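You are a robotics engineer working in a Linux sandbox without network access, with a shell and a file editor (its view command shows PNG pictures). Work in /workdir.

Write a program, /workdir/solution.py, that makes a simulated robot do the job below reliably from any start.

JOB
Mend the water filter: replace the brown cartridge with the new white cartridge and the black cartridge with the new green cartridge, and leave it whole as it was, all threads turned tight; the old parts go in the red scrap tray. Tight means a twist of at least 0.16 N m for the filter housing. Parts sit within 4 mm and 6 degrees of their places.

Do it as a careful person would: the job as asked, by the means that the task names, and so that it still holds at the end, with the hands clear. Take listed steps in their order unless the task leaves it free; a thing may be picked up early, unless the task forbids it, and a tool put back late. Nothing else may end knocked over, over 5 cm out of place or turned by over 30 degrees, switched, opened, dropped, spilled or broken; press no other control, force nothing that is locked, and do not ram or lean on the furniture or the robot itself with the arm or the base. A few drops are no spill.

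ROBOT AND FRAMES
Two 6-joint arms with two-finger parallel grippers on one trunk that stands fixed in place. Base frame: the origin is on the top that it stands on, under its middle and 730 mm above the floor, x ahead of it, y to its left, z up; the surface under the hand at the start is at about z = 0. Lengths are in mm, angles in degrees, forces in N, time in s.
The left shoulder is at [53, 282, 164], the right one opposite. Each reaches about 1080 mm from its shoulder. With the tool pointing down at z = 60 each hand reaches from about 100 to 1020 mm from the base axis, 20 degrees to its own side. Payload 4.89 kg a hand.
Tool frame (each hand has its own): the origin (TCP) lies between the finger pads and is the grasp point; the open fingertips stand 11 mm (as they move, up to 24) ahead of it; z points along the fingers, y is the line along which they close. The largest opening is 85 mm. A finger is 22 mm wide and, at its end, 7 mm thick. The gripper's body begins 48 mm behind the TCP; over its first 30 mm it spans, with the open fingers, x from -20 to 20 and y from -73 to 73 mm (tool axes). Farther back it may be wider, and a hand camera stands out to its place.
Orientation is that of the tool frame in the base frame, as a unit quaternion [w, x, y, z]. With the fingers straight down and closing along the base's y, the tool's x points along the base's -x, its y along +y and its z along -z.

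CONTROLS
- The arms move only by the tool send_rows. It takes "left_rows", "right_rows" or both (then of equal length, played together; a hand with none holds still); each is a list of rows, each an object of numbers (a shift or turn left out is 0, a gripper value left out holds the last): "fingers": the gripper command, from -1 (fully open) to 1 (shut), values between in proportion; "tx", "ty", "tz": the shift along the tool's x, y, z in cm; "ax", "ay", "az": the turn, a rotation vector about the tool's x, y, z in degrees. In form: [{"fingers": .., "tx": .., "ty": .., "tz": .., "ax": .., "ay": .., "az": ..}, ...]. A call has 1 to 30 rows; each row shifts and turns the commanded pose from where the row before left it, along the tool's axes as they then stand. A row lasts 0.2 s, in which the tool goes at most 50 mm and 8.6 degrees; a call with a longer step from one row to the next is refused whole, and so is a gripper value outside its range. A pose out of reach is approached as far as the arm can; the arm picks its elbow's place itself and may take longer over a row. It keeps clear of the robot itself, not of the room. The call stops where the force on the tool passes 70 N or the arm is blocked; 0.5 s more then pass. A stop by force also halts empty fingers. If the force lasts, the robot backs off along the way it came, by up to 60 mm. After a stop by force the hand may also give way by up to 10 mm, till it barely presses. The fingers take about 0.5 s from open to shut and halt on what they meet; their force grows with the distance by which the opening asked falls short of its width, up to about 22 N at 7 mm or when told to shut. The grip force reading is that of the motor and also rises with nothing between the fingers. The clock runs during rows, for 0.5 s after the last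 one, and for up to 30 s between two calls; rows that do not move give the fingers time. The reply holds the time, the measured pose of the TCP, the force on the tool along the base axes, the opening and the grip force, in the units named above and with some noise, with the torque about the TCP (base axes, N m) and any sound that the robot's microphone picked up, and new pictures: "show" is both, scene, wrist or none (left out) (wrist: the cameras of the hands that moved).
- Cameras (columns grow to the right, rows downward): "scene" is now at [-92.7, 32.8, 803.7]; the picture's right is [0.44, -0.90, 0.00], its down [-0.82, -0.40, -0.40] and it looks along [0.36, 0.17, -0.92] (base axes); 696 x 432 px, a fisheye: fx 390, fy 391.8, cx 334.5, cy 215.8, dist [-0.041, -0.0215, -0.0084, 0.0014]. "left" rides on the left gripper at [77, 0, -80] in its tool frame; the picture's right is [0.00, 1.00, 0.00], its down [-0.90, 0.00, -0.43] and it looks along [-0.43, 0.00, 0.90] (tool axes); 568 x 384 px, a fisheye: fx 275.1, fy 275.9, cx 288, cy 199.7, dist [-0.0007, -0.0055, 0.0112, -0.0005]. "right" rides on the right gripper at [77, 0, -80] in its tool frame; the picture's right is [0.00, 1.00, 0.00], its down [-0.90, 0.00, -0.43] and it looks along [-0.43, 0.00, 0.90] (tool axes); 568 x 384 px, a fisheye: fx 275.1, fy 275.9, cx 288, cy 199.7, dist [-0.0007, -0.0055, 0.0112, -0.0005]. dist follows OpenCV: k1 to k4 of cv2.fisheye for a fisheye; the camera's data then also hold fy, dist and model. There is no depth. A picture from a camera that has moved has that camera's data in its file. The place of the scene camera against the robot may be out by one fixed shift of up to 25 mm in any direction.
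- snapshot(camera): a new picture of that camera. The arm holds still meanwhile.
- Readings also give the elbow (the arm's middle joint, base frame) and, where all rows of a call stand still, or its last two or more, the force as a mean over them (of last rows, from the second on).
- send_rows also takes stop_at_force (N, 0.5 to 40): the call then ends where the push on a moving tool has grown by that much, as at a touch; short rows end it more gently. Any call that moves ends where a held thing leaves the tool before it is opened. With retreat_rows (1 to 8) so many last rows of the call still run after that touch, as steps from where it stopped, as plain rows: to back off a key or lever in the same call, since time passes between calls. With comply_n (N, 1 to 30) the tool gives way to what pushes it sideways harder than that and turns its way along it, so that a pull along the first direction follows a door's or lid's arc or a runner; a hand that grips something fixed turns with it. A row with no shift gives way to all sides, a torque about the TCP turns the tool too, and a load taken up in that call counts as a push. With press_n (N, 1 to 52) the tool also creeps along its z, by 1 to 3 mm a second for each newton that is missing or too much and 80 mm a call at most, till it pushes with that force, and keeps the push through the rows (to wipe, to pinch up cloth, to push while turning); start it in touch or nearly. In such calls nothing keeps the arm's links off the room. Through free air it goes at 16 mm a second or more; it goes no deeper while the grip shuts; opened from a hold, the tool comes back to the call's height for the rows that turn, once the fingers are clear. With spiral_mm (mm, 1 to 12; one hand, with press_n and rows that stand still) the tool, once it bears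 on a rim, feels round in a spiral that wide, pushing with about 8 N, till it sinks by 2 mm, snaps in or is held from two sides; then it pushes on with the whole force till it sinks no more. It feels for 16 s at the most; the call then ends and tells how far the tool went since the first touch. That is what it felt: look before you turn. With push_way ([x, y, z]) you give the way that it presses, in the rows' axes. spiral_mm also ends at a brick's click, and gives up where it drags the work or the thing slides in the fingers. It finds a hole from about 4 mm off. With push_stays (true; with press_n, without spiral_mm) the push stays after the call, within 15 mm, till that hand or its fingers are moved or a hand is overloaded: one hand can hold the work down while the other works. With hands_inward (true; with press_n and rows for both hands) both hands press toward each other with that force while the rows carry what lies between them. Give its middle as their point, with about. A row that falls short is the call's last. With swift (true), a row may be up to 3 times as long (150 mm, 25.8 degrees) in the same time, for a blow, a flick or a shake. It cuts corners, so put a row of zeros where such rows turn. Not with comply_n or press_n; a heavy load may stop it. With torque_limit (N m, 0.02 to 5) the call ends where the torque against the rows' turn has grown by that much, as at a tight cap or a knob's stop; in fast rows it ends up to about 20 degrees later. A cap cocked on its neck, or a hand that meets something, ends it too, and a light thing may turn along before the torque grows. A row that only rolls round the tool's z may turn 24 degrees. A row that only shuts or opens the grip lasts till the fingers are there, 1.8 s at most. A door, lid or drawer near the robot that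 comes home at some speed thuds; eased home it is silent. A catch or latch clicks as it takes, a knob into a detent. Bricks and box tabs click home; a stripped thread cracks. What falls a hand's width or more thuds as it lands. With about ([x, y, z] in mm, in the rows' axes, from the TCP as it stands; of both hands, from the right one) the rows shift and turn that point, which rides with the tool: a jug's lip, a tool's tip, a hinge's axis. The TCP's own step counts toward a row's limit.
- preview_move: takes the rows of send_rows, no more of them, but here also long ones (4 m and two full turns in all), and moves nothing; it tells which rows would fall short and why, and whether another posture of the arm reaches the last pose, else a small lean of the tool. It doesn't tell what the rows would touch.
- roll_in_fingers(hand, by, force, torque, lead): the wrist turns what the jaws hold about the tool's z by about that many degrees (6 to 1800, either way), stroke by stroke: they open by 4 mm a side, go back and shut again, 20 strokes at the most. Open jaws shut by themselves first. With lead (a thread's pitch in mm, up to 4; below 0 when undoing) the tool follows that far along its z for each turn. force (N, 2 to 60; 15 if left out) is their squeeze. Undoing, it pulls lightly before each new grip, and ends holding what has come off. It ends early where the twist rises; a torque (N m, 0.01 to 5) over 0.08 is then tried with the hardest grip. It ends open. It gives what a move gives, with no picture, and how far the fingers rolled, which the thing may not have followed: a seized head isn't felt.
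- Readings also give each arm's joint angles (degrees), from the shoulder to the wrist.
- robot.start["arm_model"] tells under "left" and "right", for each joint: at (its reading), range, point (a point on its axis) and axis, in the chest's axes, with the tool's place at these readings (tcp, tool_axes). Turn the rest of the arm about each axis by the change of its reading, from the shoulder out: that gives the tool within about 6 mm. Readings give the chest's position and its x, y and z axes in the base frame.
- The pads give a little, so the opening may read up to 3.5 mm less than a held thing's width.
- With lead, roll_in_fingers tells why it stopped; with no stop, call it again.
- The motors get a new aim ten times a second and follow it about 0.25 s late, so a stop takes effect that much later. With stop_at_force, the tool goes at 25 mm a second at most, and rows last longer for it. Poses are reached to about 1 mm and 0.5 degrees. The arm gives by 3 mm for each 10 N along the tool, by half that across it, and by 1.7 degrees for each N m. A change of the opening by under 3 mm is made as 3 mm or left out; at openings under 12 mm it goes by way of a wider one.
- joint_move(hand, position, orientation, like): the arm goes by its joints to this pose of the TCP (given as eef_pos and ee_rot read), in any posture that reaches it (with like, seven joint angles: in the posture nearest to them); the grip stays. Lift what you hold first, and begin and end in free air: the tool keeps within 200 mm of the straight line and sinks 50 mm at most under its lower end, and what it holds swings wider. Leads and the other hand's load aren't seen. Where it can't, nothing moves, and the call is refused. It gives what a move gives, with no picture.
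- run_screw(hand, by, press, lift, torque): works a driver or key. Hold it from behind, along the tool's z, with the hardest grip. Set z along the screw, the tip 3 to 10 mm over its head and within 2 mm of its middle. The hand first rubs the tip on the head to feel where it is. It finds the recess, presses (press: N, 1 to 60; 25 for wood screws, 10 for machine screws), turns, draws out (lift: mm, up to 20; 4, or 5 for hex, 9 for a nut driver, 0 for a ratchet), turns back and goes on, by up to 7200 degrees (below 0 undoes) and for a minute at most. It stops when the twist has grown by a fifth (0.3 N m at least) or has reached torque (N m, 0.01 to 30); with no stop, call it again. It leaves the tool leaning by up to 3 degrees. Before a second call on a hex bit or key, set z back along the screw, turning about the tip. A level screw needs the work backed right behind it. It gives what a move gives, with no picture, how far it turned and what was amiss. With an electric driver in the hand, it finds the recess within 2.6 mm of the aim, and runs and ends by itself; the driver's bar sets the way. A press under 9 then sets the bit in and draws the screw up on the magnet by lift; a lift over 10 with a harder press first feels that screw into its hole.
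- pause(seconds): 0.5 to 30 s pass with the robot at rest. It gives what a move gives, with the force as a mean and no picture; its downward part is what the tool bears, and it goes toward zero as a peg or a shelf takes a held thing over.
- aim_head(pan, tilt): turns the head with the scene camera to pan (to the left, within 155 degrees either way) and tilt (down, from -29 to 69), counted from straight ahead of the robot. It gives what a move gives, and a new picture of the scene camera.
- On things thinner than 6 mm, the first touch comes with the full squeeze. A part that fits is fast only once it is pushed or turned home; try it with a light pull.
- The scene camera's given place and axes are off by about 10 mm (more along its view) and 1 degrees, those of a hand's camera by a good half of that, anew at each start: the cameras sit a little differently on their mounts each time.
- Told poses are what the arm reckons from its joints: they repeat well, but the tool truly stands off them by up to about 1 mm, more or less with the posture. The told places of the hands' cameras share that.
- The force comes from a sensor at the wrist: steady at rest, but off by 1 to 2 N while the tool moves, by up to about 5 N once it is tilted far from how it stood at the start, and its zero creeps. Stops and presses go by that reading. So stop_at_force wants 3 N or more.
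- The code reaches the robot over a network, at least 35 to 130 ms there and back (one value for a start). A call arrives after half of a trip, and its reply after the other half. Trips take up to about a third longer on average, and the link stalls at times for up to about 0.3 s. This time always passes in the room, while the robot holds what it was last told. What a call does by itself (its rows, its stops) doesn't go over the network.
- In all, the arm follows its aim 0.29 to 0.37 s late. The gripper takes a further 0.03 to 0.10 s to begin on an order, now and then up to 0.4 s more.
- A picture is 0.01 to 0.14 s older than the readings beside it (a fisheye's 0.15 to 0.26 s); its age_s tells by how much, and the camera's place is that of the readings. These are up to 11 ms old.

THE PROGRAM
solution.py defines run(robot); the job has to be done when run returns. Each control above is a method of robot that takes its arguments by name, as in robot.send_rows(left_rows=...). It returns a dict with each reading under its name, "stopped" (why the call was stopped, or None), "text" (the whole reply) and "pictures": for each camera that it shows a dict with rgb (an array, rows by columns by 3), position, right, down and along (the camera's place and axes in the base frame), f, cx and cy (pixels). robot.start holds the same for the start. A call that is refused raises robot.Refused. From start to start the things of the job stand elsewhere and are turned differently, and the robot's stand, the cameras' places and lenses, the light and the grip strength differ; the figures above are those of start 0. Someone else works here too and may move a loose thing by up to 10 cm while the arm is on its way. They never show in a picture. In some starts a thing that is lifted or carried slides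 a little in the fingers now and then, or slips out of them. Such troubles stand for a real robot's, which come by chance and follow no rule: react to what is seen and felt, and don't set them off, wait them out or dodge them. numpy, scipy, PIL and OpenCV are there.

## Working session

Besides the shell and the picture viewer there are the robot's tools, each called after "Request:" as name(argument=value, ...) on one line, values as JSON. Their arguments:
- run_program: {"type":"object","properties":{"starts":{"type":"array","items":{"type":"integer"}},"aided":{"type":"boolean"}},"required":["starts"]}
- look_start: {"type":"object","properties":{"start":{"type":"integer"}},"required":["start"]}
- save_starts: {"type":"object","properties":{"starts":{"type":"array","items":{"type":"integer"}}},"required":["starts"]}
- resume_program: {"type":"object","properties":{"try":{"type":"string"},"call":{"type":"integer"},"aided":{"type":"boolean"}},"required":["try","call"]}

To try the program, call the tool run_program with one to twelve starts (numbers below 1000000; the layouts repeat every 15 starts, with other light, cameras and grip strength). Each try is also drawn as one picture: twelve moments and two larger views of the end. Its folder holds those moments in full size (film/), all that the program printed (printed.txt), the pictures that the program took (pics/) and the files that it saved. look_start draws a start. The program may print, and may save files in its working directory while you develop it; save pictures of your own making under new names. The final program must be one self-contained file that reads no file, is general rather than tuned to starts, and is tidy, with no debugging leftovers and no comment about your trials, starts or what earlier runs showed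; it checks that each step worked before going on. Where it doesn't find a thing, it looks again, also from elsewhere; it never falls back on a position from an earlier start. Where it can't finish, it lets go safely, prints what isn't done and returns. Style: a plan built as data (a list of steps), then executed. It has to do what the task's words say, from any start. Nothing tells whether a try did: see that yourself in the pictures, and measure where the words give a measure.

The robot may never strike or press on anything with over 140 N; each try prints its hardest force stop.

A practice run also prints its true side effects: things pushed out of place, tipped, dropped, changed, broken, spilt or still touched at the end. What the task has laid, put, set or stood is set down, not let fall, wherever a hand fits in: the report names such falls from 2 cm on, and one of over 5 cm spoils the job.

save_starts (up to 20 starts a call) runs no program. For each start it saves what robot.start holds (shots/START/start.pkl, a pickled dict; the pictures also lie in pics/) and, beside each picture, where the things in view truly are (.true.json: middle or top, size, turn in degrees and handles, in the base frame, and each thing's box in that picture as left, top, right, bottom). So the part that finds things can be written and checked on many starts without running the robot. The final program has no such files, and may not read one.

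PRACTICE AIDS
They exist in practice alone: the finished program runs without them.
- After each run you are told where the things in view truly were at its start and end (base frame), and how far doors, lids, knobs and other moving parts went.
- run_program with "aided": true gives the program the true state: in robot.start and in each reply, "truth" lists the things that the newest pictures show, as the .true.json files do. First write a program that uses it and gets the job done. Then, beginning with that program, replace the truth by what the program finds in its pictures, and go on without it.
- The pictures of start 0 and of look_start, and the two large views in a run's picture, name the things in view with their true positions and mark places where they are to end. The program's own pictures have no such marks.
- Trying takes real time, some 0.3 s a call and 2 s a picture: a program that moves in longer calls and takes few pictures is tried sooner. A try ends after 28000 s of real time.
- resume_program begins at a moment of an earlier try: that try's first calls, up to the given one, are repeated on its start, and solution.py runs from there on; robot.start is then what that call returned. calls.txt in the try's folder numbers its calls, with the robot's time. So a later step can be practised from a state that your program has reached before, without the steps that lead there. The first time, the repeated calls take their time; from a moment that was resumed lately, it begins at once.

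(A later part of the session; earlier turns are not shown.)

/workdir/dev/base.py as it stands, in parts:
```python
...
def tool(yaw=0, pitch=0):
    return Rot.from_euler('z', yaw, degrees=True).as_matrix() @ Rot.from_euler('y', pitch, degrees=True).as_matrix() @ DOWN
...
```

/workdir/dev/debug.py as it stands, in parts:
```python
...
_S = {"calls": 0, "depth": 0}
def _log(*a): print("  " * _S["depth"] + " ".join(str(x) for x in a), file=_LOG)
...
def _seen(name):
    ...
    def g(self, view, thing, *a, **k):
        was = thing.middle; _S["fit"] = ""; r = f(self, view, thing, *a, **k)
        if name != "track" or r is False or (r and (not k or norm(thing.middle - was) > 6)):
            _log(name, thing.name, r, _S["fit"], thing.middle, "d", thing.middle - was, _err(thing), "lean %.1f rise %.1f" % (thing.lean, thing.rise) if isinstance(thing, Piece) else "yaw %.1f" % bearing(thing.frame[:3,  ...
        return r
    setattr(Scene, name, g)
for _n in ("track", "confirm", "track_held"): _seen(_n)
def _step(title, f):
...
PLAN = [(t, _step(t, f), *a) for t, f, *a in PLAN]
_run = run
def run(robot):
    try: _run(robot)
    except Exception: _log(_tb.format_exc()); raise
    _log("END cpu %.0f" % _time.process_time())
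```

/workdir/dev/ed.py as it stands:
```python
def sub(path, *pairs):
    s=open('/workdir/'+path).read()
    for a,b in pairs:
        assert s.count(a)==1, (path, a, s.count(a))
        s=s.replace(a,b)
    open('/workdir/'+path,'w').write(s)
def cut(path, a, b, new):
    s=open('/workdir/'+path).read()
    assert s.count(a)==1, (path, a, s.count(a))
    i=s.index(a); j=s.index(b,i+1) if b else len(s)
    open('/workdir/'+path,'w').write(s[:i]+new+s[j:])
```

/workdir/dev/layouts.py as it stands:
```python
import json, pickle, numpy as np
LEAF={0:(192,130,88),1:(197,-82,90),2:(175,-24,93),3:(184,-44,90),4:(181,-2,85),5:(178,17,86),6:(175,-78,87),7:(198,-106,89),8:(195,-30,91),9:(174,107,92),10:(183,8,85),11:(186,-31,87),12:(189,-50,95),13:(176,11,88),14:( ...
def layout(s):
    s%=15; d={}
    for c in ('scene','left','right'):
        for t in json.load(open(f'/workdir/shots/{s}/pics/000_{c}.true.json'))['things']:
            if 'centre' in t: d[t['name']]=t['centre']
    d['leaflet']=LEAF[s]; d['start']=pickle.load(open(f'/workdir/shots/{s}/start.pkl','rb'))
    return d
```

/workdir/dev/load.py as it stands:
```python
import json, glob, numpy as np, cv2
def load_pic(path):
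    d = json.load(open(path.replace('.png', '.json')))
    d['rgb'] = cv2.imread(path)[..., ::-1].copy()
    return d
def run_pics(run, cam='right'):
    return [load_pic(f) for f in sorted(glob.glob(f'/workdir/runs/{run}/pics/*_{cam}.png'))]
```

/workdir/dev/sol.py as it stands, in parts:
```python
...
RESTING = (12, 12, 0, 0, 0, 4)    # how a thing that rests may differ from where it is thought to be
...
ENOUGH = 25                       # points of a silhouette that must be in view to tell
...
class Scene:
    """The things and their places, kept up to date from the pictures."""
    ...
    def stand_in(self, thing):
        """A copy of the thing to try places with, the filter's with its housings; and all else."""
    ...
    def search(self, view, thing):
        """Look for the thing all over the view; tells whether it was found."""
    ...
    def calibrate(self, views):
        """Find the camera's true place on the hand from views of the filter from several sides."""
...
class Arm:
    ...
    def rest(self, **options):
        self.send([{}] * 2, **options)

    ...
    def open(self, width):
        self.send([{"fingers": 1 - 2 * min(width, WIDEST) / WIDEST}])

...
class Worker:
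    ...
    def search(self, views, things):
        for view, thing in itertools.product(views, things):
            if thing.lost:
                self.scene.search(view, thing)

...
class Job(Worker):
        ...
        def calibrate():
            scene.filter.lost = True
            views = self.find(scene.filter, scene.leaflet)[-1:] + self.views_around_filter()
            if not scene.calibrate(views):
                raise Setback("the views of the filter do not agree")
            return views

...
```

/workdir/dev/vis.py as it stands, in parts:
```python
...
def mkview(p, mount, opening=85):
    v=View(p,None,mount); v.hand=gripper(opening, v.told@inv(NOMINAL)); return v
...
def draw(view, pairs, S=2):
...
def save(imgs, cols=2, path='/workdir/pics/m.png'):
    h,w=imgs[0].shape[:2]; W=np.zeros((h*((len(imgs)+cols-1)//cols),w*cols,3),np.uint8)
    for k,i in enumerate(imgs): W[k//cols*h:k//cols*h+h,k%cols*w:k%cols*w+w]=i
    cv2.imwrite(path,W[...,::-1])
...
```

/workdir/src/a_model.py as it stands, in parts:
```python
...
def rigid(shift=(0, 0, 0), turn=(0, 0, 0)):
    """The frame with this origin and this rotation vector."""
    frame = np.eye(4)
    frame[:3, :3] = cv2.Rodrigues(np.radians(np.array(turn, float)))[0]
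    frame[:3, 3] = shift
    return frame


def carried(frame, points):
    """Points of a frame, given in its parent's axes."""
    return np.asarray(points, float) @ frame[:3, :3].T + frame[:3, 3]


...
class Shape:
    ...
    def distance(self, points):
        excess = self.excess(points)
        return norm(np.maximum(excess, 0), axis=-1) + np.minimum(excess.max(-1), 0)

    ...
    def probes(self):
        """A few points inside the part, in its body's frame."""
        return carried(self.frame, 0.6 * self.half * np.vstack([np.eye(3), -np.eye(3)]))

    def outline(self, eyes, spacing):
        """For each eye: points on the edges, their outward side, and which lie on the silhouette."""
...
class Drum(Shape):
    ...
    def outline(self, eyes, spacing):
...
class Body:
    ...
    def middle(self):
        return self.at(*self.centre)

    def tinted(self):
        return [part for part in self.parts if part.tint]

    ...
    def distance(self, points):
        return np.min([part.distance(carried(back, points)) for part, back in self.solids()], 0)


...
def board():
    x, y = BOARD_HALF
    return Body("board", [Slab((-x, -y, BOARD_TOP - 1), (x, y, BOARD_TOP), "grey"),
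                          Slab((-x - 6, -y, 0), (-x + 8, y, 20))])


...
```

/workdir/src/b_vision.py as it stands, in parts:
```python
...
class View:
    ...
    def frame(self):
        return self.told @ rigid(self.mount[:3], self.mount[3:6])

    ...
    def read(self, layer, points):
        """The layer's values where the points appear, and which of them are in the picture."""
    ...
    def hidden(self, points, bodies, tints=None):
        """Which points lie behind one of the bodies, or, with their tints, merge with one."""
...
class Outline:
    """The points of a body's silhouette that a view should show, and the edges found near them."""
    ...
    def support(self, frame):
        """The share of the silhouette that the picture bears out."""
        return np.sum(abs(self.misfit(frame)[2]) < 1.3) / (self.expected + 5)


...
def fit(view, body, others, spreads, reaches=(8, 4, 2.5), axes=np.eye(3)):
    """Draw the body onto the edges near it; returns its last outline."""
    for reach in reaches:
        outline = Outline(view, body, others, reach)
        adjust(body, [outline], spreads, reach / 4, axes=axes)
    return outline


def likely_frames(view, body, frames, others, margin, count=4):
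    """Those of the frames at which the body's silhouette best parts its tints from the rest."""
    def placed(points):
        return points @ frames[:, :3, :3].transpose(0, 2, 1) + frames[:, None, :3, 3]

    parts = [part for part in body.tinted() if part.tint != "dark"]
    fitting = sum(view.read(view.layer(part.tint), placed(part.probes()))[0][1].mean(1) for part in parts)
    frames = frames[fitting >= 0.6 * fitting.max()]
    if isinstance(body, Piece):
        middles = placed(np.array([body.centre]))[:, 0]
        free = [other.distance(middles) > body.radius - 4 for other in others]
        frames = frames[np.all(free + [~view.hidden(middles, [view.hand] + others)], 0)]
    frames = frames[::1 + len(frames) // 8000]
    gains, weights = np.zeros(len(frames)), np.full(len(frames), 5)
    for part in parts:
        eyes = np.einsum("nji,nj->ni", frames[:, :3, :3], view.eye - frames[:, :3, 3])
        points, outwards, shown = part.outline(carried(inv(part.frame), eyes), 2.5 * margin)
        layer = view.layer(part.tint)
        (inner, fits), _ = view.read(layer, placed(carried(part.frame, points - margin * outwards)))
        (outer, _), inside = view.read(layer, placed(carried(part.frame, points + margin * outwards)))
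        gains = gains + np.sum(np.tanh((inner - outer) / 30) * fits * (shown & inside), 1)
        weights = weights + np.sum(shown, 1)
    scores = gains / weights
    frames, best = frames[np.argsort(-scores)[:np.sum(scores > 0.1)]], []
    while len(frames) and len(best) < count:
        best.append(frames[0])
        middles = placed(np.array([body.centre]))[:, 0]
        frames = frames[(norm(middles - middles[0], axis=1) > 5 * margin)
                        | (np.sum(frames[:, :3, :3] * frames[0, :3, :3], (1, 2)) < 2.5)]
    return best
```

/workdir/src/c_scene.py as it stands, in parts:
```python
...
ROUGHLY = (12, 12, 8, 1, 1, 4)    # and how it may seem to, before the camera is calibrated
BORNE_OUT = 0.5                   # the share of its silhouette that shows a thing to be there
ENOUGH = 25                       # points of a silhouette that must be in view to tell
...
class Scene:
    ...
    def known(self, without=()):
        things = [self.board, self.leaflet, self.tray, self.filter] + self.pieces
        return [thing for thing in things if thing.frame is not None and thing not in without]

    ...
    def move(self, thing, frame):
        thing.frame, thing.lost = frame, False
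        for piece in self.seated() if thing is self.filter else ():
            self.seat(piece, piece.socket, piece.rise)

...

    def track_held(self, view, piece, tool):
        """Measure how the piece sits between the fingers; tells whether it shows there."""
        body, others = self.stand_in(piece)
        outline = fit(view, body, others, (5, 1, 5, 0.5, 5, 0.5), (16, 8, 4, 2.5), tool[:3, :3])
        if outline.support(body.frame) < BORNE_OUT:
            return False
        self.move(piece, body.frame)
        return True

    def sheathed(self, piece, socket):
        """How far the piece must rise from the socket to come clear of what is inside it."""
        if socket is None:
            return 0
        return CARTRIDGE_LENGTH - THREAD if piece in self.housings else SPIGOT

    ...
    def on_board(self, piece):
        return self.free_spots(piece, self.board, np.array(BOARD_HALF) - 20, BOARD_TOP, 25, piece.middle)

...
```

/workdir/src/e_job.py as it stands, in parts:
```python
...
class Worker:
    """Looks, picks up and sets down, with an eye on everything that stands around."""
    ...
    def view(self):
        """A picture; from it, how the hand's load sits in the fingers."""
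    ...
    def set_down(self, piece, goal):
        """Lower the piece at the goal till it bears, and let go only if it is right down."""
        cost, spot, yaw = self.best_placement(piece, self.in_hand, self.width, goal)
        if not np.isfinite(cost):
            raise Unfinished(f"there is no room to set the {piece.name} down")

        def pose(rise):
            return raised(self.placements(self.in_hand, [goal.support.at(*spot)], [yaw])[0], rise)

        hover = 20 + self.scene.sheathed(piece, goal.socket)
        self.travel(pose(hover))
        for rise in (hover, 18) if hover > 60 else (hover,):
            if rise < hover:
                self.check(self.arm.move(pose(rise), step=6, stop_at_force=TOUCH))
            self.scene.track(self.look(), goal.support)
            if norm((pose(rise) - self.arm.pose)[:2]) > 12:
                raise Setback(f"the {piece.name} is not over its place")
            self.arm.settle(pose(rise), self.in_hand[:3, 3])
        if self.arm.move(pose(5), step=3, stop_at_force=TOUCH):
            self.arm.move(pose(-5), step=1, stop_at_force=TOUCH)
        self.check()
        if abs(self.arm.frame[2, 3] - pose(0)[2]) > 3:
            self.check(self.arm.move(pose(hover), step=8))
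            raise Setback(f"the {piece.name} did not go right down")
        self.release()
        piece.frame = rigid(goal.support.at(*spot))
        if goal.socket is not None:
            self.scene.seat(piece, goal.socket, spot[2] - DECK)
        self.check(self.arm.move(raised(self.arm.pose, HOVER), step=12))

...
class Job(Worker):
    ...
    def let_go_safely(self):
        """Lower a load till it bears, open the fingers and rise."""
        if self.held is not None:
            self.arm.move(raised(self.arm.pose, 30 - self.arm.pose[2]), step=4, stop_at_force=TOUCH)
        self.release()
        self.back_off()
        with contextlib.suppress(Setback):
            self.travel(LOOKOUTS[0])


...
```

```bash
cd /workdir/dev && python3 t_vis.py 8 | head -1; python3 -c "
from layouts import layout
print(layout(8))"; cat ../runs/008_start8/printed.txt | head -20; python3 - <<'EOF'
from PIL import Image
im=Image.open('/workdir/pics/m.png'); im.resize((im.width*3//4,im.height*3//4)).save('/workdir/pics/m.png')
EOF
```

```text
8 ['filter True 0.6s', 'leaflet True 0.2s'] calib True [-4.47 -0.05  4.89 -0.05 -0.23  0.12 -0.31] 0.5s filter [0.21 0.41 0.  ] -0.04
{'white cartridge': [579.0, -297.0, 60.0], 'green cartridge': [571.0, -33.0, 60.0], 'pink cartridge': [475.0, 25.0, 96.0], 'filter housing': [475.0, 25.0, 111.0], 'brown cartridge': [475.0, -155.0, 96.0], 'black cartridge': [475.0, -65.0, 96.0], 'red scrap tray': [475.0, 270.0, 30.0], 'water filter base': [475.0, -44.0, 75.0], 'grey board': [475.0, -45.0, 10.0], 'leaflet': (195, -30, 91), 'start': {'stopped': None, 'text': 'clock: 0.0\nleft_eef_pos: [525.5, 195.5, 385.9]\nleft_ee_rot: [-0.001, 0.0, 1.0, -0.001]\nleft_force: [0.0, 0.0, 0.0]\nleft_wrist_torque: [0.0, 0.0, 0.0]\nleft_gripper_width: 85.2\nleft_grasp_force: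 0.1\nleft_joint angles: [10.7, 1.2, 0.0, 83.1, 84.2, 89.9, 10.6]\nleft_elbow: [68.0, 411.0, 589.1]\nright_eef_pos: [502.2, -250.0, 371.1]\nright_ee_rot: [0.001, 0.0, 1.0, 0.0]\nright_force: [0.0, 0.0, 0.0]\nright_wrist_torque: [0.0, 0.0, 0.0]\nright_gripper_width: 85.2\nright_grasp_force: 0.0\nright_joint angles: [4.6, -5.0, 0.0, 91.3, 86.4, 90.0, 4.6]\nright_elbow: [21.8, -416.0, 586.9]\nchest position: [0.1, -0.1, 163.9]\nchest axes: [[1.0, 0.0, 0.0], [0.0, 1.0, 0.0], [0.0, 0.0, 1.0]]\nhead pan, tilt: [12.2, 32.6]', 'clock': 0.0, 'left_eef_pos': [525.5, 195.5, 385.9], 'left_ee_rot': [-0.001, 0.0, 1.0, -0.001], 'left_force': [0.0, 0.0, 0.0], 'left_wrist_torque': [0.0, 0.0, 0.0], 'left_gripper_width': 85.2, 'left_grasp_force': 0.1, 'left_joint angles': [10.7, 1.2, 0.0, 83.1, 84.2, 89.9, 10.6], 'left_elbow': [68.0, 411.0, 589.1], 'right_eef_pos': [502.2, -250.0, 371.1], 'right_ee_rot': [0.001, 0.0, 1.0, 0.0], 'right_force': [0.0, 0.0, 0.0], 'right_wrist_torque': [0.0, 0.0, 0.0], 'right_gripper_width': 85.2, 'right_grasp_force': 0.0, 'right_joint angles': [4.6, -5.0, 0.0, 91.3, 86.4, 90.0, 4.6], 'right_elbow': [21.8, -416.0, 586.9], 'chest position': [0.1, -0.1, 163.9], 'chest axes': [[1.0, 0.0, 0.0], [0.0, 1.0, 0.0], [0.0, 0.0, 1.0]], 'head pan, tilt': [12.2, 32.6], 'pictures': {'scene': {'position': array([-39.8,  26.1, 863.9]), 'right': array([ 0.2117, -0.9773,  0.    ]), 'down': array([-0.527 , -0.1142, -0.8421]), 'along': array([ 0.8231,  0.1783, -0.5392]), 'f': 390.0, 'cx': 334.5, 'cy': 215.8, 'fy': 391.8, 'dist': array([-0.041 , -0.0215, -0.0084,  0.0014]), 'model': 'fisheye', 'age_s': 0.245, 'rgb': array([[[ 0,  0,  0],
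        [ 0,  0,  0],
        [ 0,  0,  0],
        ...,
        [ 4,  3,  4],
        [ 2,  2,  0],
        [ 0,  0,  0]],

       [[ 0,  0,  0],
        [ 0,  0,  0],
        [ 0,  0,  0],
        ...,
        [ 0,  0,  0],
        [ 2,  1,  0],
        [ 0,  0,  0]],

       [[ 3,  4,  2],
        [ 0,  0,  0],
        [21, 20, 19],
        ...,
        [ 0,  0,  0],
        [ 0,  0,  0],
        [ 5,  5,  5]],

       ...,

       [[ 2,  0,  0],
        [ 3,  0,  0],
        [86, 69, 35],
        ...,
        [ 1,  1,  1],
        [ 0,  0,  0],
        [ 1,  2,  1]],

       [[ 3,  1,  0],
        [ 0,  0,  0],
        [37, 26,  3],
        ...,
        [ 0,  0,  0],
        [ 0,  0,  0],
        [ 1,  4,  1]],

       [[ 3,  3,  3],
        [ 1,  0,  0],
        [ 2,  0,  0],
        ...,
        [ 0,  0,  0],
        [ 0,  0,  0],
        [ 0,  0,  0]]], shape=(432, 696, 3), dtype=uint8)}, 'right': {'position': array([ 425.1, -250.1,  451. ]), 'right': array([-2.e-04,  1.e+00,  2.e-04]), 'down': array([9.021e-01, 1.000e-04, 4.316e-01]), 'along': array([ 4.316e-01,  2.000e-04, -9.021e-01]), 'f': 275.1, 'cx': 288.0, 'cy': 199.7, 'fy': 275.9, 'dist': array([-0.0007, -0.0055,  0.0112, -0.0005]), 'model': 'fisheye', 'age_s': 0.196, 'rgb': array([[[0, 0, 0],
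        [0, 0, 1],
        [0, 0, 0],
        ...,
        [0, 0, 0],
        [0, 0, 0],
        [1, 1, 0]],

       [[0, 0, 2],
        [0, 0, 1],
        [0, 0, 0],
        ...,
        [0, 0, 0],
        [0, 1, 1],
        [1, 2, 2]],

       [[1, 2, 2],
        [0, 1, 0],
        [0, 0, 0],
        ...,
        [0, 0, 0],
        [0, 1, 0],
        [0, 0, 0]],

       ...,

       [[0, 0, 0],
        [2, 1, 1],
        [2, 1, 1],
        ...,
        [0, 0, 0],
        [0, 0, 0],
        [1, 1, 0]],

       [[0, 0, 0],
        [3, 2, 3],
        [3, 3, 3],
        ...,
        [0, 0, 0],
        [0, 0, 0],
        [0, 0, 0]],

       [[0, 1, 0],
        [1, 2, 0],
        [1, 1, 0],
        ...,
        [0, 0, 0],
        [1, 0, 0],
        [0, 1, 0]]], shape=(384, 568, 3), dtype=uint8)}, 'left': {'position': array([449.6, 196. , 465.6]), 'right': array([ 5.0e-04,  1.0e+00, -1.1e-03]), 'down': array([0.9033, 0.    , 0.4289]), 'along': array([ 0.4289, -0.0012, -0.9033]), 'f': 275.1, 'cx': 288.0, 'cy': 199.7, 'fy': 275.9, 'dist': array([-0.0007, -0.0055,  0.0112, -0.0005]), 'model': 'fisheye', 'age_s': 0.218, 'rgb': array([[[0, 0, 0],
        [0, 0, 0],
        [1, 0, 0],
        ...,
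        [0, 0, 1],
        [1, 0, 1],
        [0, 0, 0]],

       [[0, 0, 0],
        [0, 0, 0],
        [0, 0, 0],
        ...,
        [0, 0, 0],
        [1, 1, 1],
        [1, 1, 0]],

       [[0, 0, 0],
        [0, 0, 0],
        [0, 0, 0],
        ...,
        [0, 0, 0],
        [2, 2, 2],
        [3, 3, 2]],

       ...,

       [[0, 0, 0],
        [0, 0, 0],
        [0, 0, 0],
        ...,
        [0, 0, 0],
        [0, 0, 0],
        [0, 0, 0]],

       [[0, 0, 0],
        [0, 0, 0],
        [0, 1, 0],
        ...,
        [0, 0, 0],
        [0, 0, 0],
        [0, 0, 0]],

       [[0, 1, 0],
        [0, 0, 0],
        [0, 0, 0],
        ...,
        [0, 0, 0],
        [0, 0, 0],
        [0, 0, 0]]], shape=(384, 568, 3), dtype=uint8)}}, 'arm_model': {'left': {'at': [10.65, 1.24, 0.0, 83.07, 84.25, 89.92, 10.61], 'range': [[-170.0, 170.0], [-95.0, 112.0], [0.0, 0.0], [2.0, 164.0], [-66.0, 273.0], [-170.0, 170.0], [-175.0, 175.0]], 'point': [[60.0, 420.0, 0.0], [34.5, 284.4, 0.0], [34.5, 284.4, 0.0], [67.7, 411.4, 424.9], [451.1, 339.3, 463.8], [427.6, 214.5, 463.8], [525.7, 195.9, 363.7]], 'axis': [[0.0, 0.0, -1.0], [0.1849, 0.9828, 0.0], [0.0, 0.0, 0.0], [0.1849, 0.9828, 0.0], [-0.1849, -0.9828, 0.0], [0.9828, -0.1849, -0.001], [0.0013, 0.0012, 1.0]], 'slides': [False, False, False, False, False, False, False], 'tcp': [525.5, 195.7, 221.7], 'tool_axes': [[-1.0, 0.0008, 0.0013], [0.0008, 1.0, -0.0012], [-0.0013, -0.0012, -1.0]]}, 'right': {'at': [4.6, -5.02, 0.0, 91.27, 86.36, 90.01, 4.61], 'range': [[-170.0, 170.0], [-95.0, 112.0], [0.0, 0.0], [2.0, 164.0], [-66.0, 273.0], [-170.0, 170.0], [-175.0, 175.0]], 'point': [[60.0, -420.0, 0.0], [48.9, -282.4, 0.0], [48.9, -282.4, 0.0], [22.4, -416.0, 423.4], [412.3, -384.7, 449.0], [402.1, -258.1, 449.0], [502.0, -250.1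, 349.2]], 'axis': [[0.0, 0.0, 1.0], [-0.0801, 0.9968, 0.0], [0.0, 0.0, 0.0], [-0.0801, 0.9968, 0.0], [0.0801, -0.9968, 0.0], [-0.9968, -0.0801, -0.0018], [0.0018, -0.0001, -1.0]], 'slides': [False, False, False, False, False, False, False], 'tcp': [502.2, -250.1, 207.1], 'tool_axes': [[-1.0, 0.0002, -0.0018], [0.0002, 1.0, -0.0001], [0.0018, -0.0001, -1.0]]}}}}
 t 2.2 [428.6, 266.8, 630.2] [-0.1 -0.2  0. ] F [0.5, 0.2, -0.8] T [-0.01, 0.11, 0.01] w 85.2 0.0  
A t 5.7 [530.3, -104.8, 380.2] [ 0.1 25.1  0.2] F [-0.1, 0.7, -0.1] T [-0.11, -0.04, 0.03] w 85.2 0.0  
E t 7.9 [519.8, -64.8, 230.0] [-0.2 50.1 -0.1] F [0.9, 1.9, 0.7] T [-0.2, -0.04, 0.16] w 85.2 0.0  ['the right upper arm leant on something, up to 39 N', 'hardest press of base, trunk or arm so far: 39 N']
F t 10.7 [475.3, -65.0, 230.5] [-0.1  0.2 -0.1] F [0.1, 0.2, -0.1] T [-0.03, 0.03, 0.0] w 85.2 0.1  ['the right upper arm leant on something, up to 7 N', 'hardest press of base, trunk or arm so far: 39 N']
D t 14.2 [475.1, -45.3, 259.7] [ -0.1   0.2 -79.8] F [0.1, -0.3, -0.4] T [0.04, 0.02, -0.01] w 85.2 0.1  ['hardest press of base, trunk or arm so far: 39 N']
G t 18.0 [475.1, -125.2, 298.9] [-0.2  0.1 10.2] F [-0.3, 0.3, 0.0] T [-0.03, -0.03, 0.0] w 85.2 0.0  ['hardest press of base, trunk or arm so far: 39 N']
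B t 21.4 [475.4, -125.0, 249.4] [ 0.2  0.2 90. ] F [-0.1, 0.1, 1.3] T [-0.01, -0.01, 0.0] w 85.2 0.0  ['hardest press of base, trunk or arm so far: 39 N']
C t 25.0 [474.9, -65.8, 239.2] [  0.2   0.1 175. ] F [-0.7, 0.2, 0.7] T [-0.05, -0.09, 0.0] w 85.2 0.1  ['hardest press of base, trunk or arm so far: 39 N']
H t 28.6 [500.2, -215.2, 399.2] [-0.  19.8 90.2] F [-0.5, 1.7, -0.7] T [-0.27, -0.03, 0.02] w 85.2 0.1  ['hardest press of base, trunk or arm so far: 39 N']
```

View /workdir/pics/m.png

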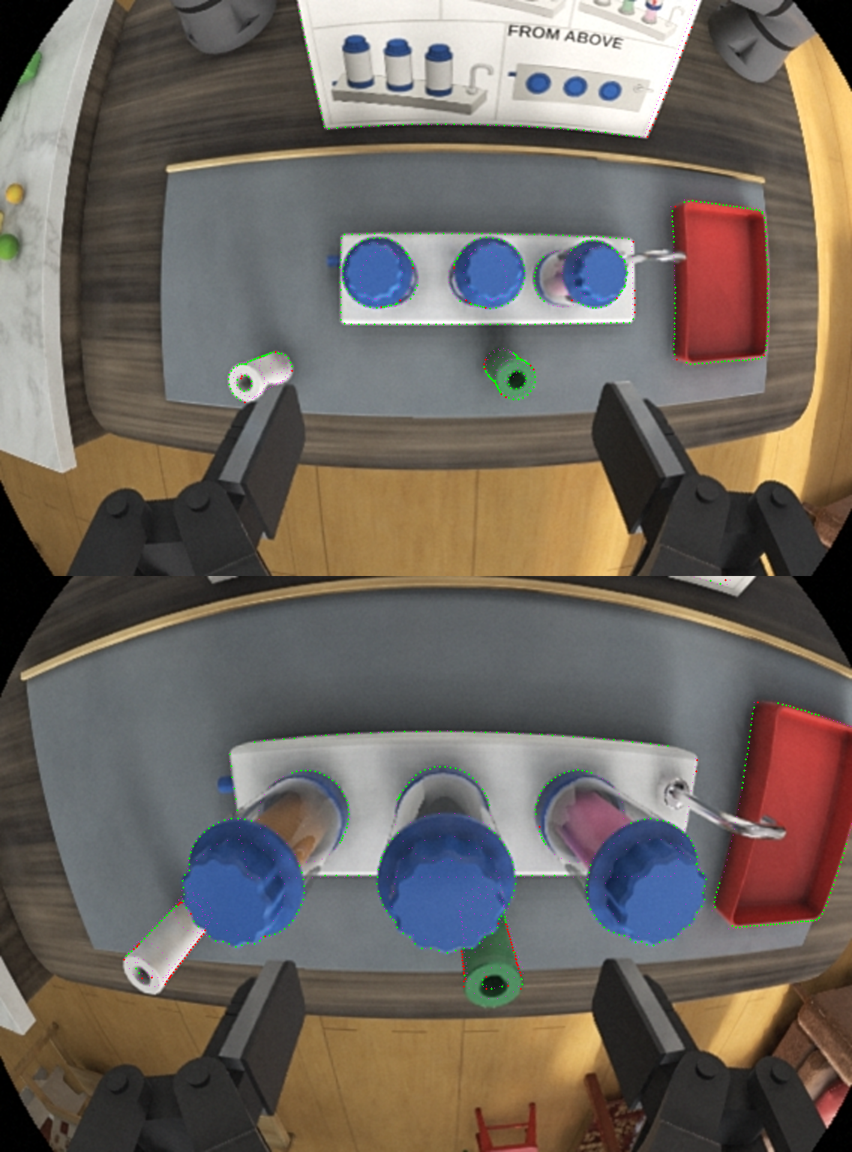

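```bash
cd /workdir/dev && cat > t_board.py <<'EOF'
from vis import *
from layouts import layout
ims=[]
for s in (0,4,5,6,8,9,10,11,12,13,14):
    P=run_pics(f'008_start{s}'); d=layout(s); sc=Scene(); V=[mkview(p,sc.mount) for p in P]
    for th in (sc.filter,sc.leaflet): sc.search(V[1],th)
    sc.calibrate([V[i] for i in (1,3,4,6,7)]); sc.search(V[1],sc.tray); ym=d['black cartridge'][1]
    t=time.time(); ok=sc.search(V[1],sc.board); out=f'{s} {ok} {time.time()-t:.1f}s '+(str((sc.board.middle-[475,ym+20,0]).round(1)) if ok else '')
    sc.board.frame=rigid((475,ym+20,0)); sup=[]
    for v in V:
        b,o=sc.stand_in(sc.board); n=Outline(v,b,o,1).expected
        sup.append('%d:%.2f(%.1f)'%(n,fit(v,b,o,RESTING).support(b.frame),norm(b.middle[:2]-(475,ym+20))) if n>=ENOUGH else '-')
    print(out,*sup)
    if s in (8,10,6,13): ims.append(draw(V[1],[sc.stand_in(sc.board)],2)[100:700])
save(ims,2)
EOF
python3 t_board.py
```

```text
0 True 0.4s [0.9 0.5 0. ] 50:0.86(2.6) 45:0.86(1.0) - 47:0.86(2.5) 27:0.84(1.2) 55:0.87(1.9) - 33:0.84(1.0) 41:0.85(2.5)
4 True 0.4s [1.2 0.7 0. ] 56:0.89(1.1) 44:0.88(1.4) - 44:0.90(1.2) 30:0.74(1.1) 55:0.88(1.5) - 33:0.76(1.1) 41:0.85(2.2)
5 True 0.4s [0.5 0.3 0. ] 57:0.89(0.8) 47:0.89(0.6) - 50:0.89(0.1) 27:0.74(0.8) 58:0.89(0.4) - 46:0.90(2.2) 41:0.87(1.1)
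6 True 0.3s [1.4 0.6 0. ] 54:0.83(0.7) 48:0.83(1.6) - 48:0.83(0.7) 46:0.80(1.7) 57:0.85(0.8) 25:0.77(1.0) 43:0.72(2.4) 44:0.82(1.2)
8 False 0.4s  57:0.89(1.2) 47:0.91(1.2) - 48:0.79(1.7) 45:0.82(2.4) 55:0.85(1.6) - 34:0.84(1.4) 45:0.90(2.9)
9 True 0.3s [0.9 1.1 0. ] 40:0.84(0.9) 47:0.89(1.4) - 48:0.87(1.4) 28:0.79(1.4) 58:0.85(1.7) - 45:0.84(1.2) 41:0.87(1.3)
10 True 0.4s [1.  1.4 0. ] 57:0.92(1.2) 49:0.91(1.7) - 50:0.85(2.2) 25:0.83(1.2) 58:0.92(1.9) - 47:0.84(1.1) 41:0.89(1.7)
11 True 0.3s [   0.1 -174.     0. ] 57:0.87(0.9) 53:0.86(0.8) - 50:0.86(1.7) 44:0.84(0.2) 57:0.89(1.0) - 44:0.90(2.1) 44:0.84(0.5)
12 True 0.3s [0.3 0.7 0. ] 57:0.92(0.7) 52:0.91(0.7) - 47:0.90(0.9) 43:0.88(1.1) 57:0.92(0.5) 29:0.85(1.2) 30:0.85(2.1) 46:0.90(0.3)
13 True 0.4s [1.3 0.3 0. ] 57:0.89(1.2) 48:0.91(1.3) - 50:0.82(0.6) 37:0.81(1.6) 58:0.87(1.0) - 45:0.88(3.3) 42:0.87(2.0)
14 True 0.3s [1.1 1.1 0. ] 56:0.84(1.0) 51:0.84(1.6) - 47:0.81(1.5) 45:0.84(1.5) 55:0.85(0.9) 36:0.88(3.2) 28:0.85(1.5) 46:0.82(2.0)
```

View /workdir/pics/m.png

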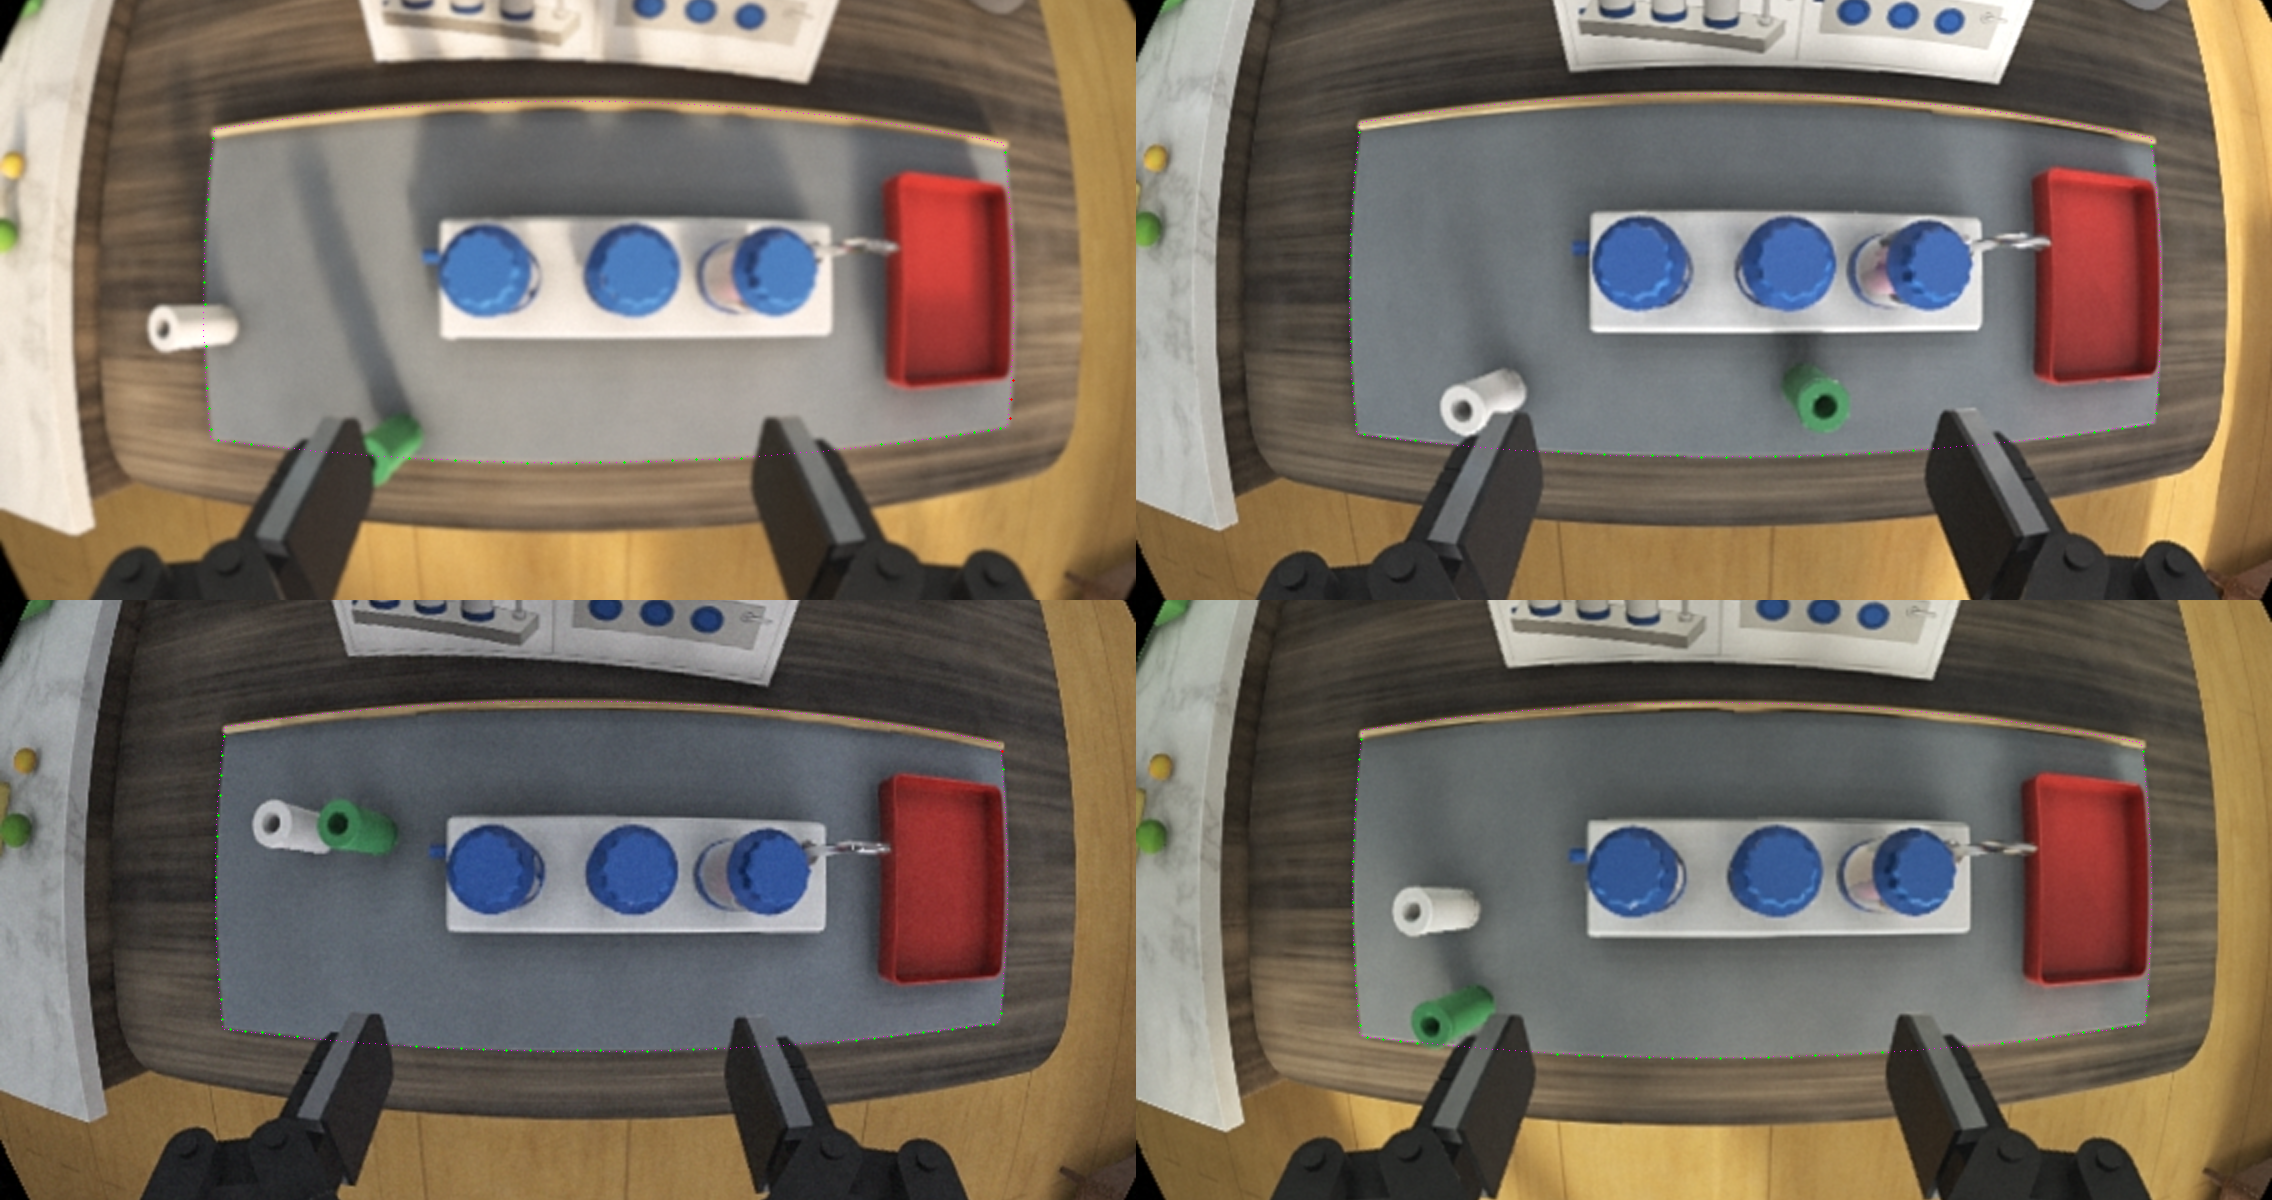

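```bash
cd /workdir/dev && cat > /tmp/e1.py <<'EOF'
import sys; sys.path.insert(0,'/workdir/dev')
from ed import *
cut('src/b_vision.py','def likely_frames',None,'''def likely_frames(view, body, frames, others, margin, count=4):
    """Those of the frames at which the body's silhouette best parts its tints from the rest."""
    def placed(points):
        return points @ frames[:, :3, :3].transpose(0, 2, 1) + frames[:, None, :3, 3]

    if isinstance(body, Piece):
        middles = placed([body.centre])[:, 0]
        free = [other.distance(middles) > body.radius - 4 for other in others]
        frames = frames[np.all(free + [~view.hidden(middles, [view.hand] + others)], 0)]
    parts = sorted(body.tinted(), key=lambda part: -part.half.prod())
    fitting = sum(view.read(view.layer(part.tint), placed(part.probes()))[0][1].mean(1)
                  for part in parts if part.tint != "dark")
    frames = frames[fitting >= 0.45 * fitting.max(initial=0.1)]
    gains, weights = np.zeros(len(frames)), np.full(len(frames), 5)
    for part in parts:
        eyes = np.einsum("nji,nj->ni", frames[:, :3, :3], view.eye - frames[:, :3, 3])
        points, outwards, shown = part.outline(carried(inv(part.frame), eyes), 3 * margin)
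        layer = view.layer(part.tint)
        (inner, fits), _ = view.read(layer, placed(carried(part.frame, points - margin * outwards)))
        (outer, _), inside = view.read(layer, placed(carried(part.frame, points + margin * outwards)))
        gains = gains + np.sum(np.tanh((inner - outer) / 30) * fits * (shown & inside), 1)
        weights = weights + np.sum(shown, 1)
        order = np.argsort(-gains / weights)[:3000]
        frames, gains, weights = frames[order], gains[order], weights[order]
    frames, best = frames[gains / weights > 0.1], []
    while len(frames) and len(best) < count:
        best.append(frames[0])
        middles = placed([body.centre])[:, 0]
        frames = frames[(norm(middles - middles[0], axis=1) > 5 * margin)
                        | (np.sum(frames[:, :3, :3] * frames[0, :3, :3], (1, 2)) < 2.5)]
    return best
''')
cut('src/c_scene.py','    def track_held','    def sheathed','''    def track_held(self, view, piece, tool):
        """Follow the piece if it has plainly slid in the fingers; tells whether it shows there."""
        body, others = self.stand_in(piece)
        still = Outline(view, body, others, 2.5)
        slid = fit(view, body, others, SLIDING, (16, 8, 4, 2.5), tool[:3, :3])
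        if slid.support(body.frame) > max(still.support(piece.frame) + 0.2, BORNE_OUT):
            self.move(piece, body.frame)
            return True
        return still.expected < ENOUGH or still.support(piece.frame) > BORNE_OUT - 0.1

''')
sub('src/c_scene.py',('BORNE_OUT = 0.5 ','SLIDING = (5, 1, 5, 0.5, 5, 0.5)  # and how a held thing may, along and about the tool\'s axes\nBORNE_OUT = 0.5 '))
sub('src/e_job.py',('''        if abs(self.arm.frame[2, 3] - pose(0)[2]) > 3:
''','''        if abs(self.arm.frame[2, 3] - pose(0)[2]) > (3 if piece in self.scene.housings else 6):
'''),
('self.arm.move(pose(-5), step=1','self.arm.move(pose(-7), step=1'),
('''        """Lower a load till it bears, open the fingers and rise."""
        if self.held is not None:
''','''        """Stand a load on the board, or else lower it till it bears; then open and rise."""
        with contextlib.suppress(Setback, Unfinished):
            if self.held is not None:
                self.set_down(self.held, self.scene.on_board(self.held))
        if self.held is not None:
'''))
sub('dev/debug.py',('''        was = thing.middle; _S["fit"] = ""; r = f(self, view, thing, *a, **k)
''','''        was = thing.middle; _S["fit"] = ""
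        if name == "track_held":
            o = Outline(view, *self.stand_in(thing), 2.5); s0 = " (still n%d s%.2f)" % (o.expected, o.support(thing.frame))
        r = f(self, view, thing, *a, **k)
        if name == "track_held": _S["fit"] += s0
'''),
('''_run = run
''','''import pickle as _pk
_V = []
_view = Worker.view
def _dview(self):
    try: return _view(self)
    finally:
        r = self.arm.reply
        _V.append(dict(t=r["clock"], told=r["pictures"]["right"]["position"], tool=self.arm.frame, opening=self.arm.opening, mount=self.scene.mount, truth=r.get("truth"), held=self.held and self.held.name,
                       things={t.name: (t.frame.copy(), getattr(t, "socket", None), getattr(t, "rise", 0)) for t in self.scene.known()}))
Worker.view = _dview
_run = run
'''),
('''    _log("END cpu''','''    finally: _pk.dump(_V, open("views.pkl", "wb"))
    _log("END cpu'''))
EOF
python3 /tmp/e1.py && ./build.sh dev/debug.py && /usr/bin/time -f "%M kB" python3 t_vis.py 0 4 5 6 8 9 10 11 12 13 14 2>&1 | grep -v "^    colours\|^    filter" | cut -c1-64 | paste - - - - - - | sed 's/  */ /g; s/ cartridge//g' | cut -c1-330
```

```text
1497 solution.py
bash: line 153: /usr/bin/time: No such file or directory					
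```

```bash
cd /workdir/dev && python3 t_vis.py 0 4 5 6 8 9 10 11 12 13 14 2>&1 | grep -v "^    colours\|^    filter" | cut -c1-50 | paste - - - - - - | sed 's/  */ /g; s/ cartridge//g' | cut -c1-330
```

```text
0 ['filter True 0.6s', 'leaflet True 0.3s'] calib 	 scrap tray True 0.4s [1.86 0.12] -0.2 - 99:0.9	 leaflet True 0.5s [-0.86 0.45] -2.1 - 76:0.68	 board True 0.9s [0.9 0.48] -0.3 51:0.86(2.6) 	 white True 0.6s [-1.53 0.1 ] 0.0 10	 green True 0.7s [-0.76 0.39] 0.0 12
4 ['filter True 0.7s', 'leaflet True 0.3s'] calib 	 scrap tray True 0.5s [0.75 0.28] -0.0 35:0.83(	 leaflet True 0.5s [-0.03 4.25] -4.6 - 75:0.76	 board True 0.9s [1.21 0.7 ] -0.1 56:0.89(1.1) 	 white True 0.8s [0.52 0.49] -0.0 111	 green True 0.6s [0.46 0.47] 0.0 95:0
5 ['filter True 0.6s', 'leaflet True 0.3s'] calib 	 scrap tray True 0.4s [-0.28 0.23] -0.1 43:0.8	 leaflet True 0.5s [-1.44 4.18] -4.2 - 76:0.74	 board True 0.9s [0.47 0.38] -0.1 57:0.89(0.8) 	 white True 0.7s [-0.48 0.73] -0.0 9	 green True 0.6s [-0.34 0.24] 0.0 11
6 ['filter True 0.6s', 'leaflet True 0.3s'] calib 	 scrap tray True 0.5s [-0.66 0.44] 0.2 75:0.93	 leaflet True 0.6s [-1.01 3.91] -2.5 59:0.77(2	 board True 1.0s [1.41 0.65] 0.0 54:0.83(0.7) 4	 white True 0.7s [1.25 0.67] -0.0 88:	 green True 0.6s [0.35 1.64] -0.0 86:
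8 ['filter True 0.6s', 'leaflet True 0.3s'] calib 	 scrap tray True 0.4s [0.62 0.88] 0.1 52:0.88(0	 leaflet True 0.5s [-9.48 -7.17] 0.5 - 75:0.70(	 board True 0.9s [0.82 0.92] -0.2 57:0.89(1.2) 	 white True 0.7s [-0.53 0.21] 0.0 98	 green True 0.6s [0.42 0.69] 0.0 84:0
9 ['filter True 0.6s', 'leaflet True 0.2s'] calib 	 scrap tray True 0.4s [0.39 0.77] 0.1 - 97:0.93	 leaflet True 0.5s [-0.98 -0.51] 2.1 - 74:0.70(	 board True 0.9s [0.86 1.11] -0.1 40:0.84(0.9) 	 white True 0.7s [0.24 0.75] 0.0 126:	 green True 0.6s [0.37 0.49] 0.0 115:
10 ['filter True 0.7s', 'leaflet True 0.2s'] calib	 scrap tray True 0.4s [0.8 1.14] -0.1 46:0.87(	 leaflet True 0.4s [ -9.83 -20.37] -4.8 - 75:0.	 board True 0.9s [0.99 1.36] -0.1 57:0.92(1.2) 	 white True 0.7s [0.4 0.91] 0.0 111:	 green True 0.6s [0.1 0.67] 0.0 66:0
11 ['filter True 0.6s', 'leaflet True 0.4s'] calib	 scrap tray True 0.5s [-1.03 1.43] -0.2 48:0.8	 leaflet True 0.6s [-2.33 4.01] -2.4 - 77:0.72	 board True 0.9s [0.21 0.74] -0.1 57:0.87(0.9) 	 white True 0.7s [-0.53 1.09] -0.0 9	 green True 0.6s [-0.74 0.41] 0.0 79
12 ['filter True 0.6s', 'leaflet True 0.2s'] calib	 scrap tray True 0.5s [0.16 0.35] -0.2 33:0.82(	 leaflet True 0.4s [-6.01 -3.85] 4.4 - 74:0.75(	 board True 0.9s [0.31 0.67] -0.1 57:0.92(0.7) 	 white True 0.8s [-0.18 0.35] 0.0 12	 green True 0.7s [-0.18 0.63] 0.0 85
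13 ['filter True 0.6s', 'leaflet True 0.2s'] calib	 scrap tray True 0.5s [0. 0.09] 0.1 50:0.87(3	 leaflet True 0.5s [-2.84 -3.19] -1.8 - 75:0.72	 board True 1.0s [1.29 0.31] 0.1 57:0.89(1.2) 4	 white True 0.7s [1. 0.46] 0.0 105:	 green True 0.6s [0.36 0.07] 0.0 97:0
14 ['filter True 0.7s', 'leaflet True 0.2s'] calib	 scrap tray True 0.5s [0.32 2.17] -0.1 37:0.84(	 leaflet True 0.5s [-0.1 -2.12] 5.3 - 74:0.72(	 board True 1.2s [1.14 1.06] -0.0 56:0.84(1.0) 	 white True 0.9s [0.72 0.59] 0.0 - 98	 green True 0.7s [1.02 0.97] 0.0 98:0
```

Request:
run_program(starts=[1], aided=true)

```text
start 1: the program ran to its end; ended at 183 s after 72 calls; force stops 0; side effects: none; picture: runs/012_start1/film.png
truly, at the start (base frame, mm): white cartridge middle [510.0, -181.0, 60.0], turned -112.0 degrees; green cartridge middle [445.0, -237.0, 60.0], turned 92.0 degrees; pink cartridge middle [475.0, 125.0, 96.0], turned 90.0 degrees; filter housing middle [475.0, -55.0, 111.0], turned 90.0 degrees; filter housing middle [475.0, 35.0, 111.0], turned 90.0 degrees; filter housing middle [475.0, 125.0, 111.0], turned 90.0 degrees; brown cartridge middle [475.0, -55.0, 96.0], turned 90.0 degrees; black cartridge middle [475.0, 35.0, 96.0], turned 90.0 degrees; purifier scrap top [475.0, 370.0, 16.0], turned 90.0 degrees; water filter base middle [475.0, 56.0, 75.0], turned 90.0 degrees; red scrap tray middle [475.0, 370.0, 30.0], turned 90.0 degrees; grey board middle [475.0, 55.0, 10.0], turned 90.0 degrees; filter leaflet middle [197.0, -82.0, 133.0], turned 90.0 degrees
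truly, at the end (base frame, mm): white cartridge middle [510.0, -181.0, 60.0], turned -112.0 degrees; green cartridge middle [445.0, -237.0, 60.0], turned 92.0 degrees; pink cartridge middle [475.0, 125.0, 96.0], turned 90.0 degrees; filter housing middle [475.0, -55.0, 119.0], turned -146.0 degrees; filter housing middle [475.0, 35.0, 111.0], turned 90.0 degrees; filter housing middle [475.0, 125.0, 111.0], turned 90.0 degrees; brown cartridge middle [475.0, -55.0, 96.0], turned 90.0 degrees; black cartridge middle [475.0, 35.0, 96.0], turned 90.0 degrees; purifier scrap top [475.0, 370.0, 16.0], turned 90.0 degrees; filter leaflet middle [197.0, -82.0, 133.0], turned 90.0 degrees; water filter base middle [475.0, 56.0, 75.0], turned 90.0 degrees; grey board middle [475.0, 55.0, 10.0], turned 90.0 degrees
Trying again: the housing 1 slipped out of the fingers
Could not stand that housing on the board: not to be seen: housing 1.
Not done: stand that housing on the board; put the brown cartridge in the scrap tray; fit the white cartridge; put the housing over the white cartridge; tighten the housing of the white cartridge; unscrew the housing of the black cartridge; stand that housing on the board; put the black cartridge in the scrap tray; fit the green cartridge; put the housing over the green cartridge; tighten the housing of the green cartridge; take the hand clear.
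```

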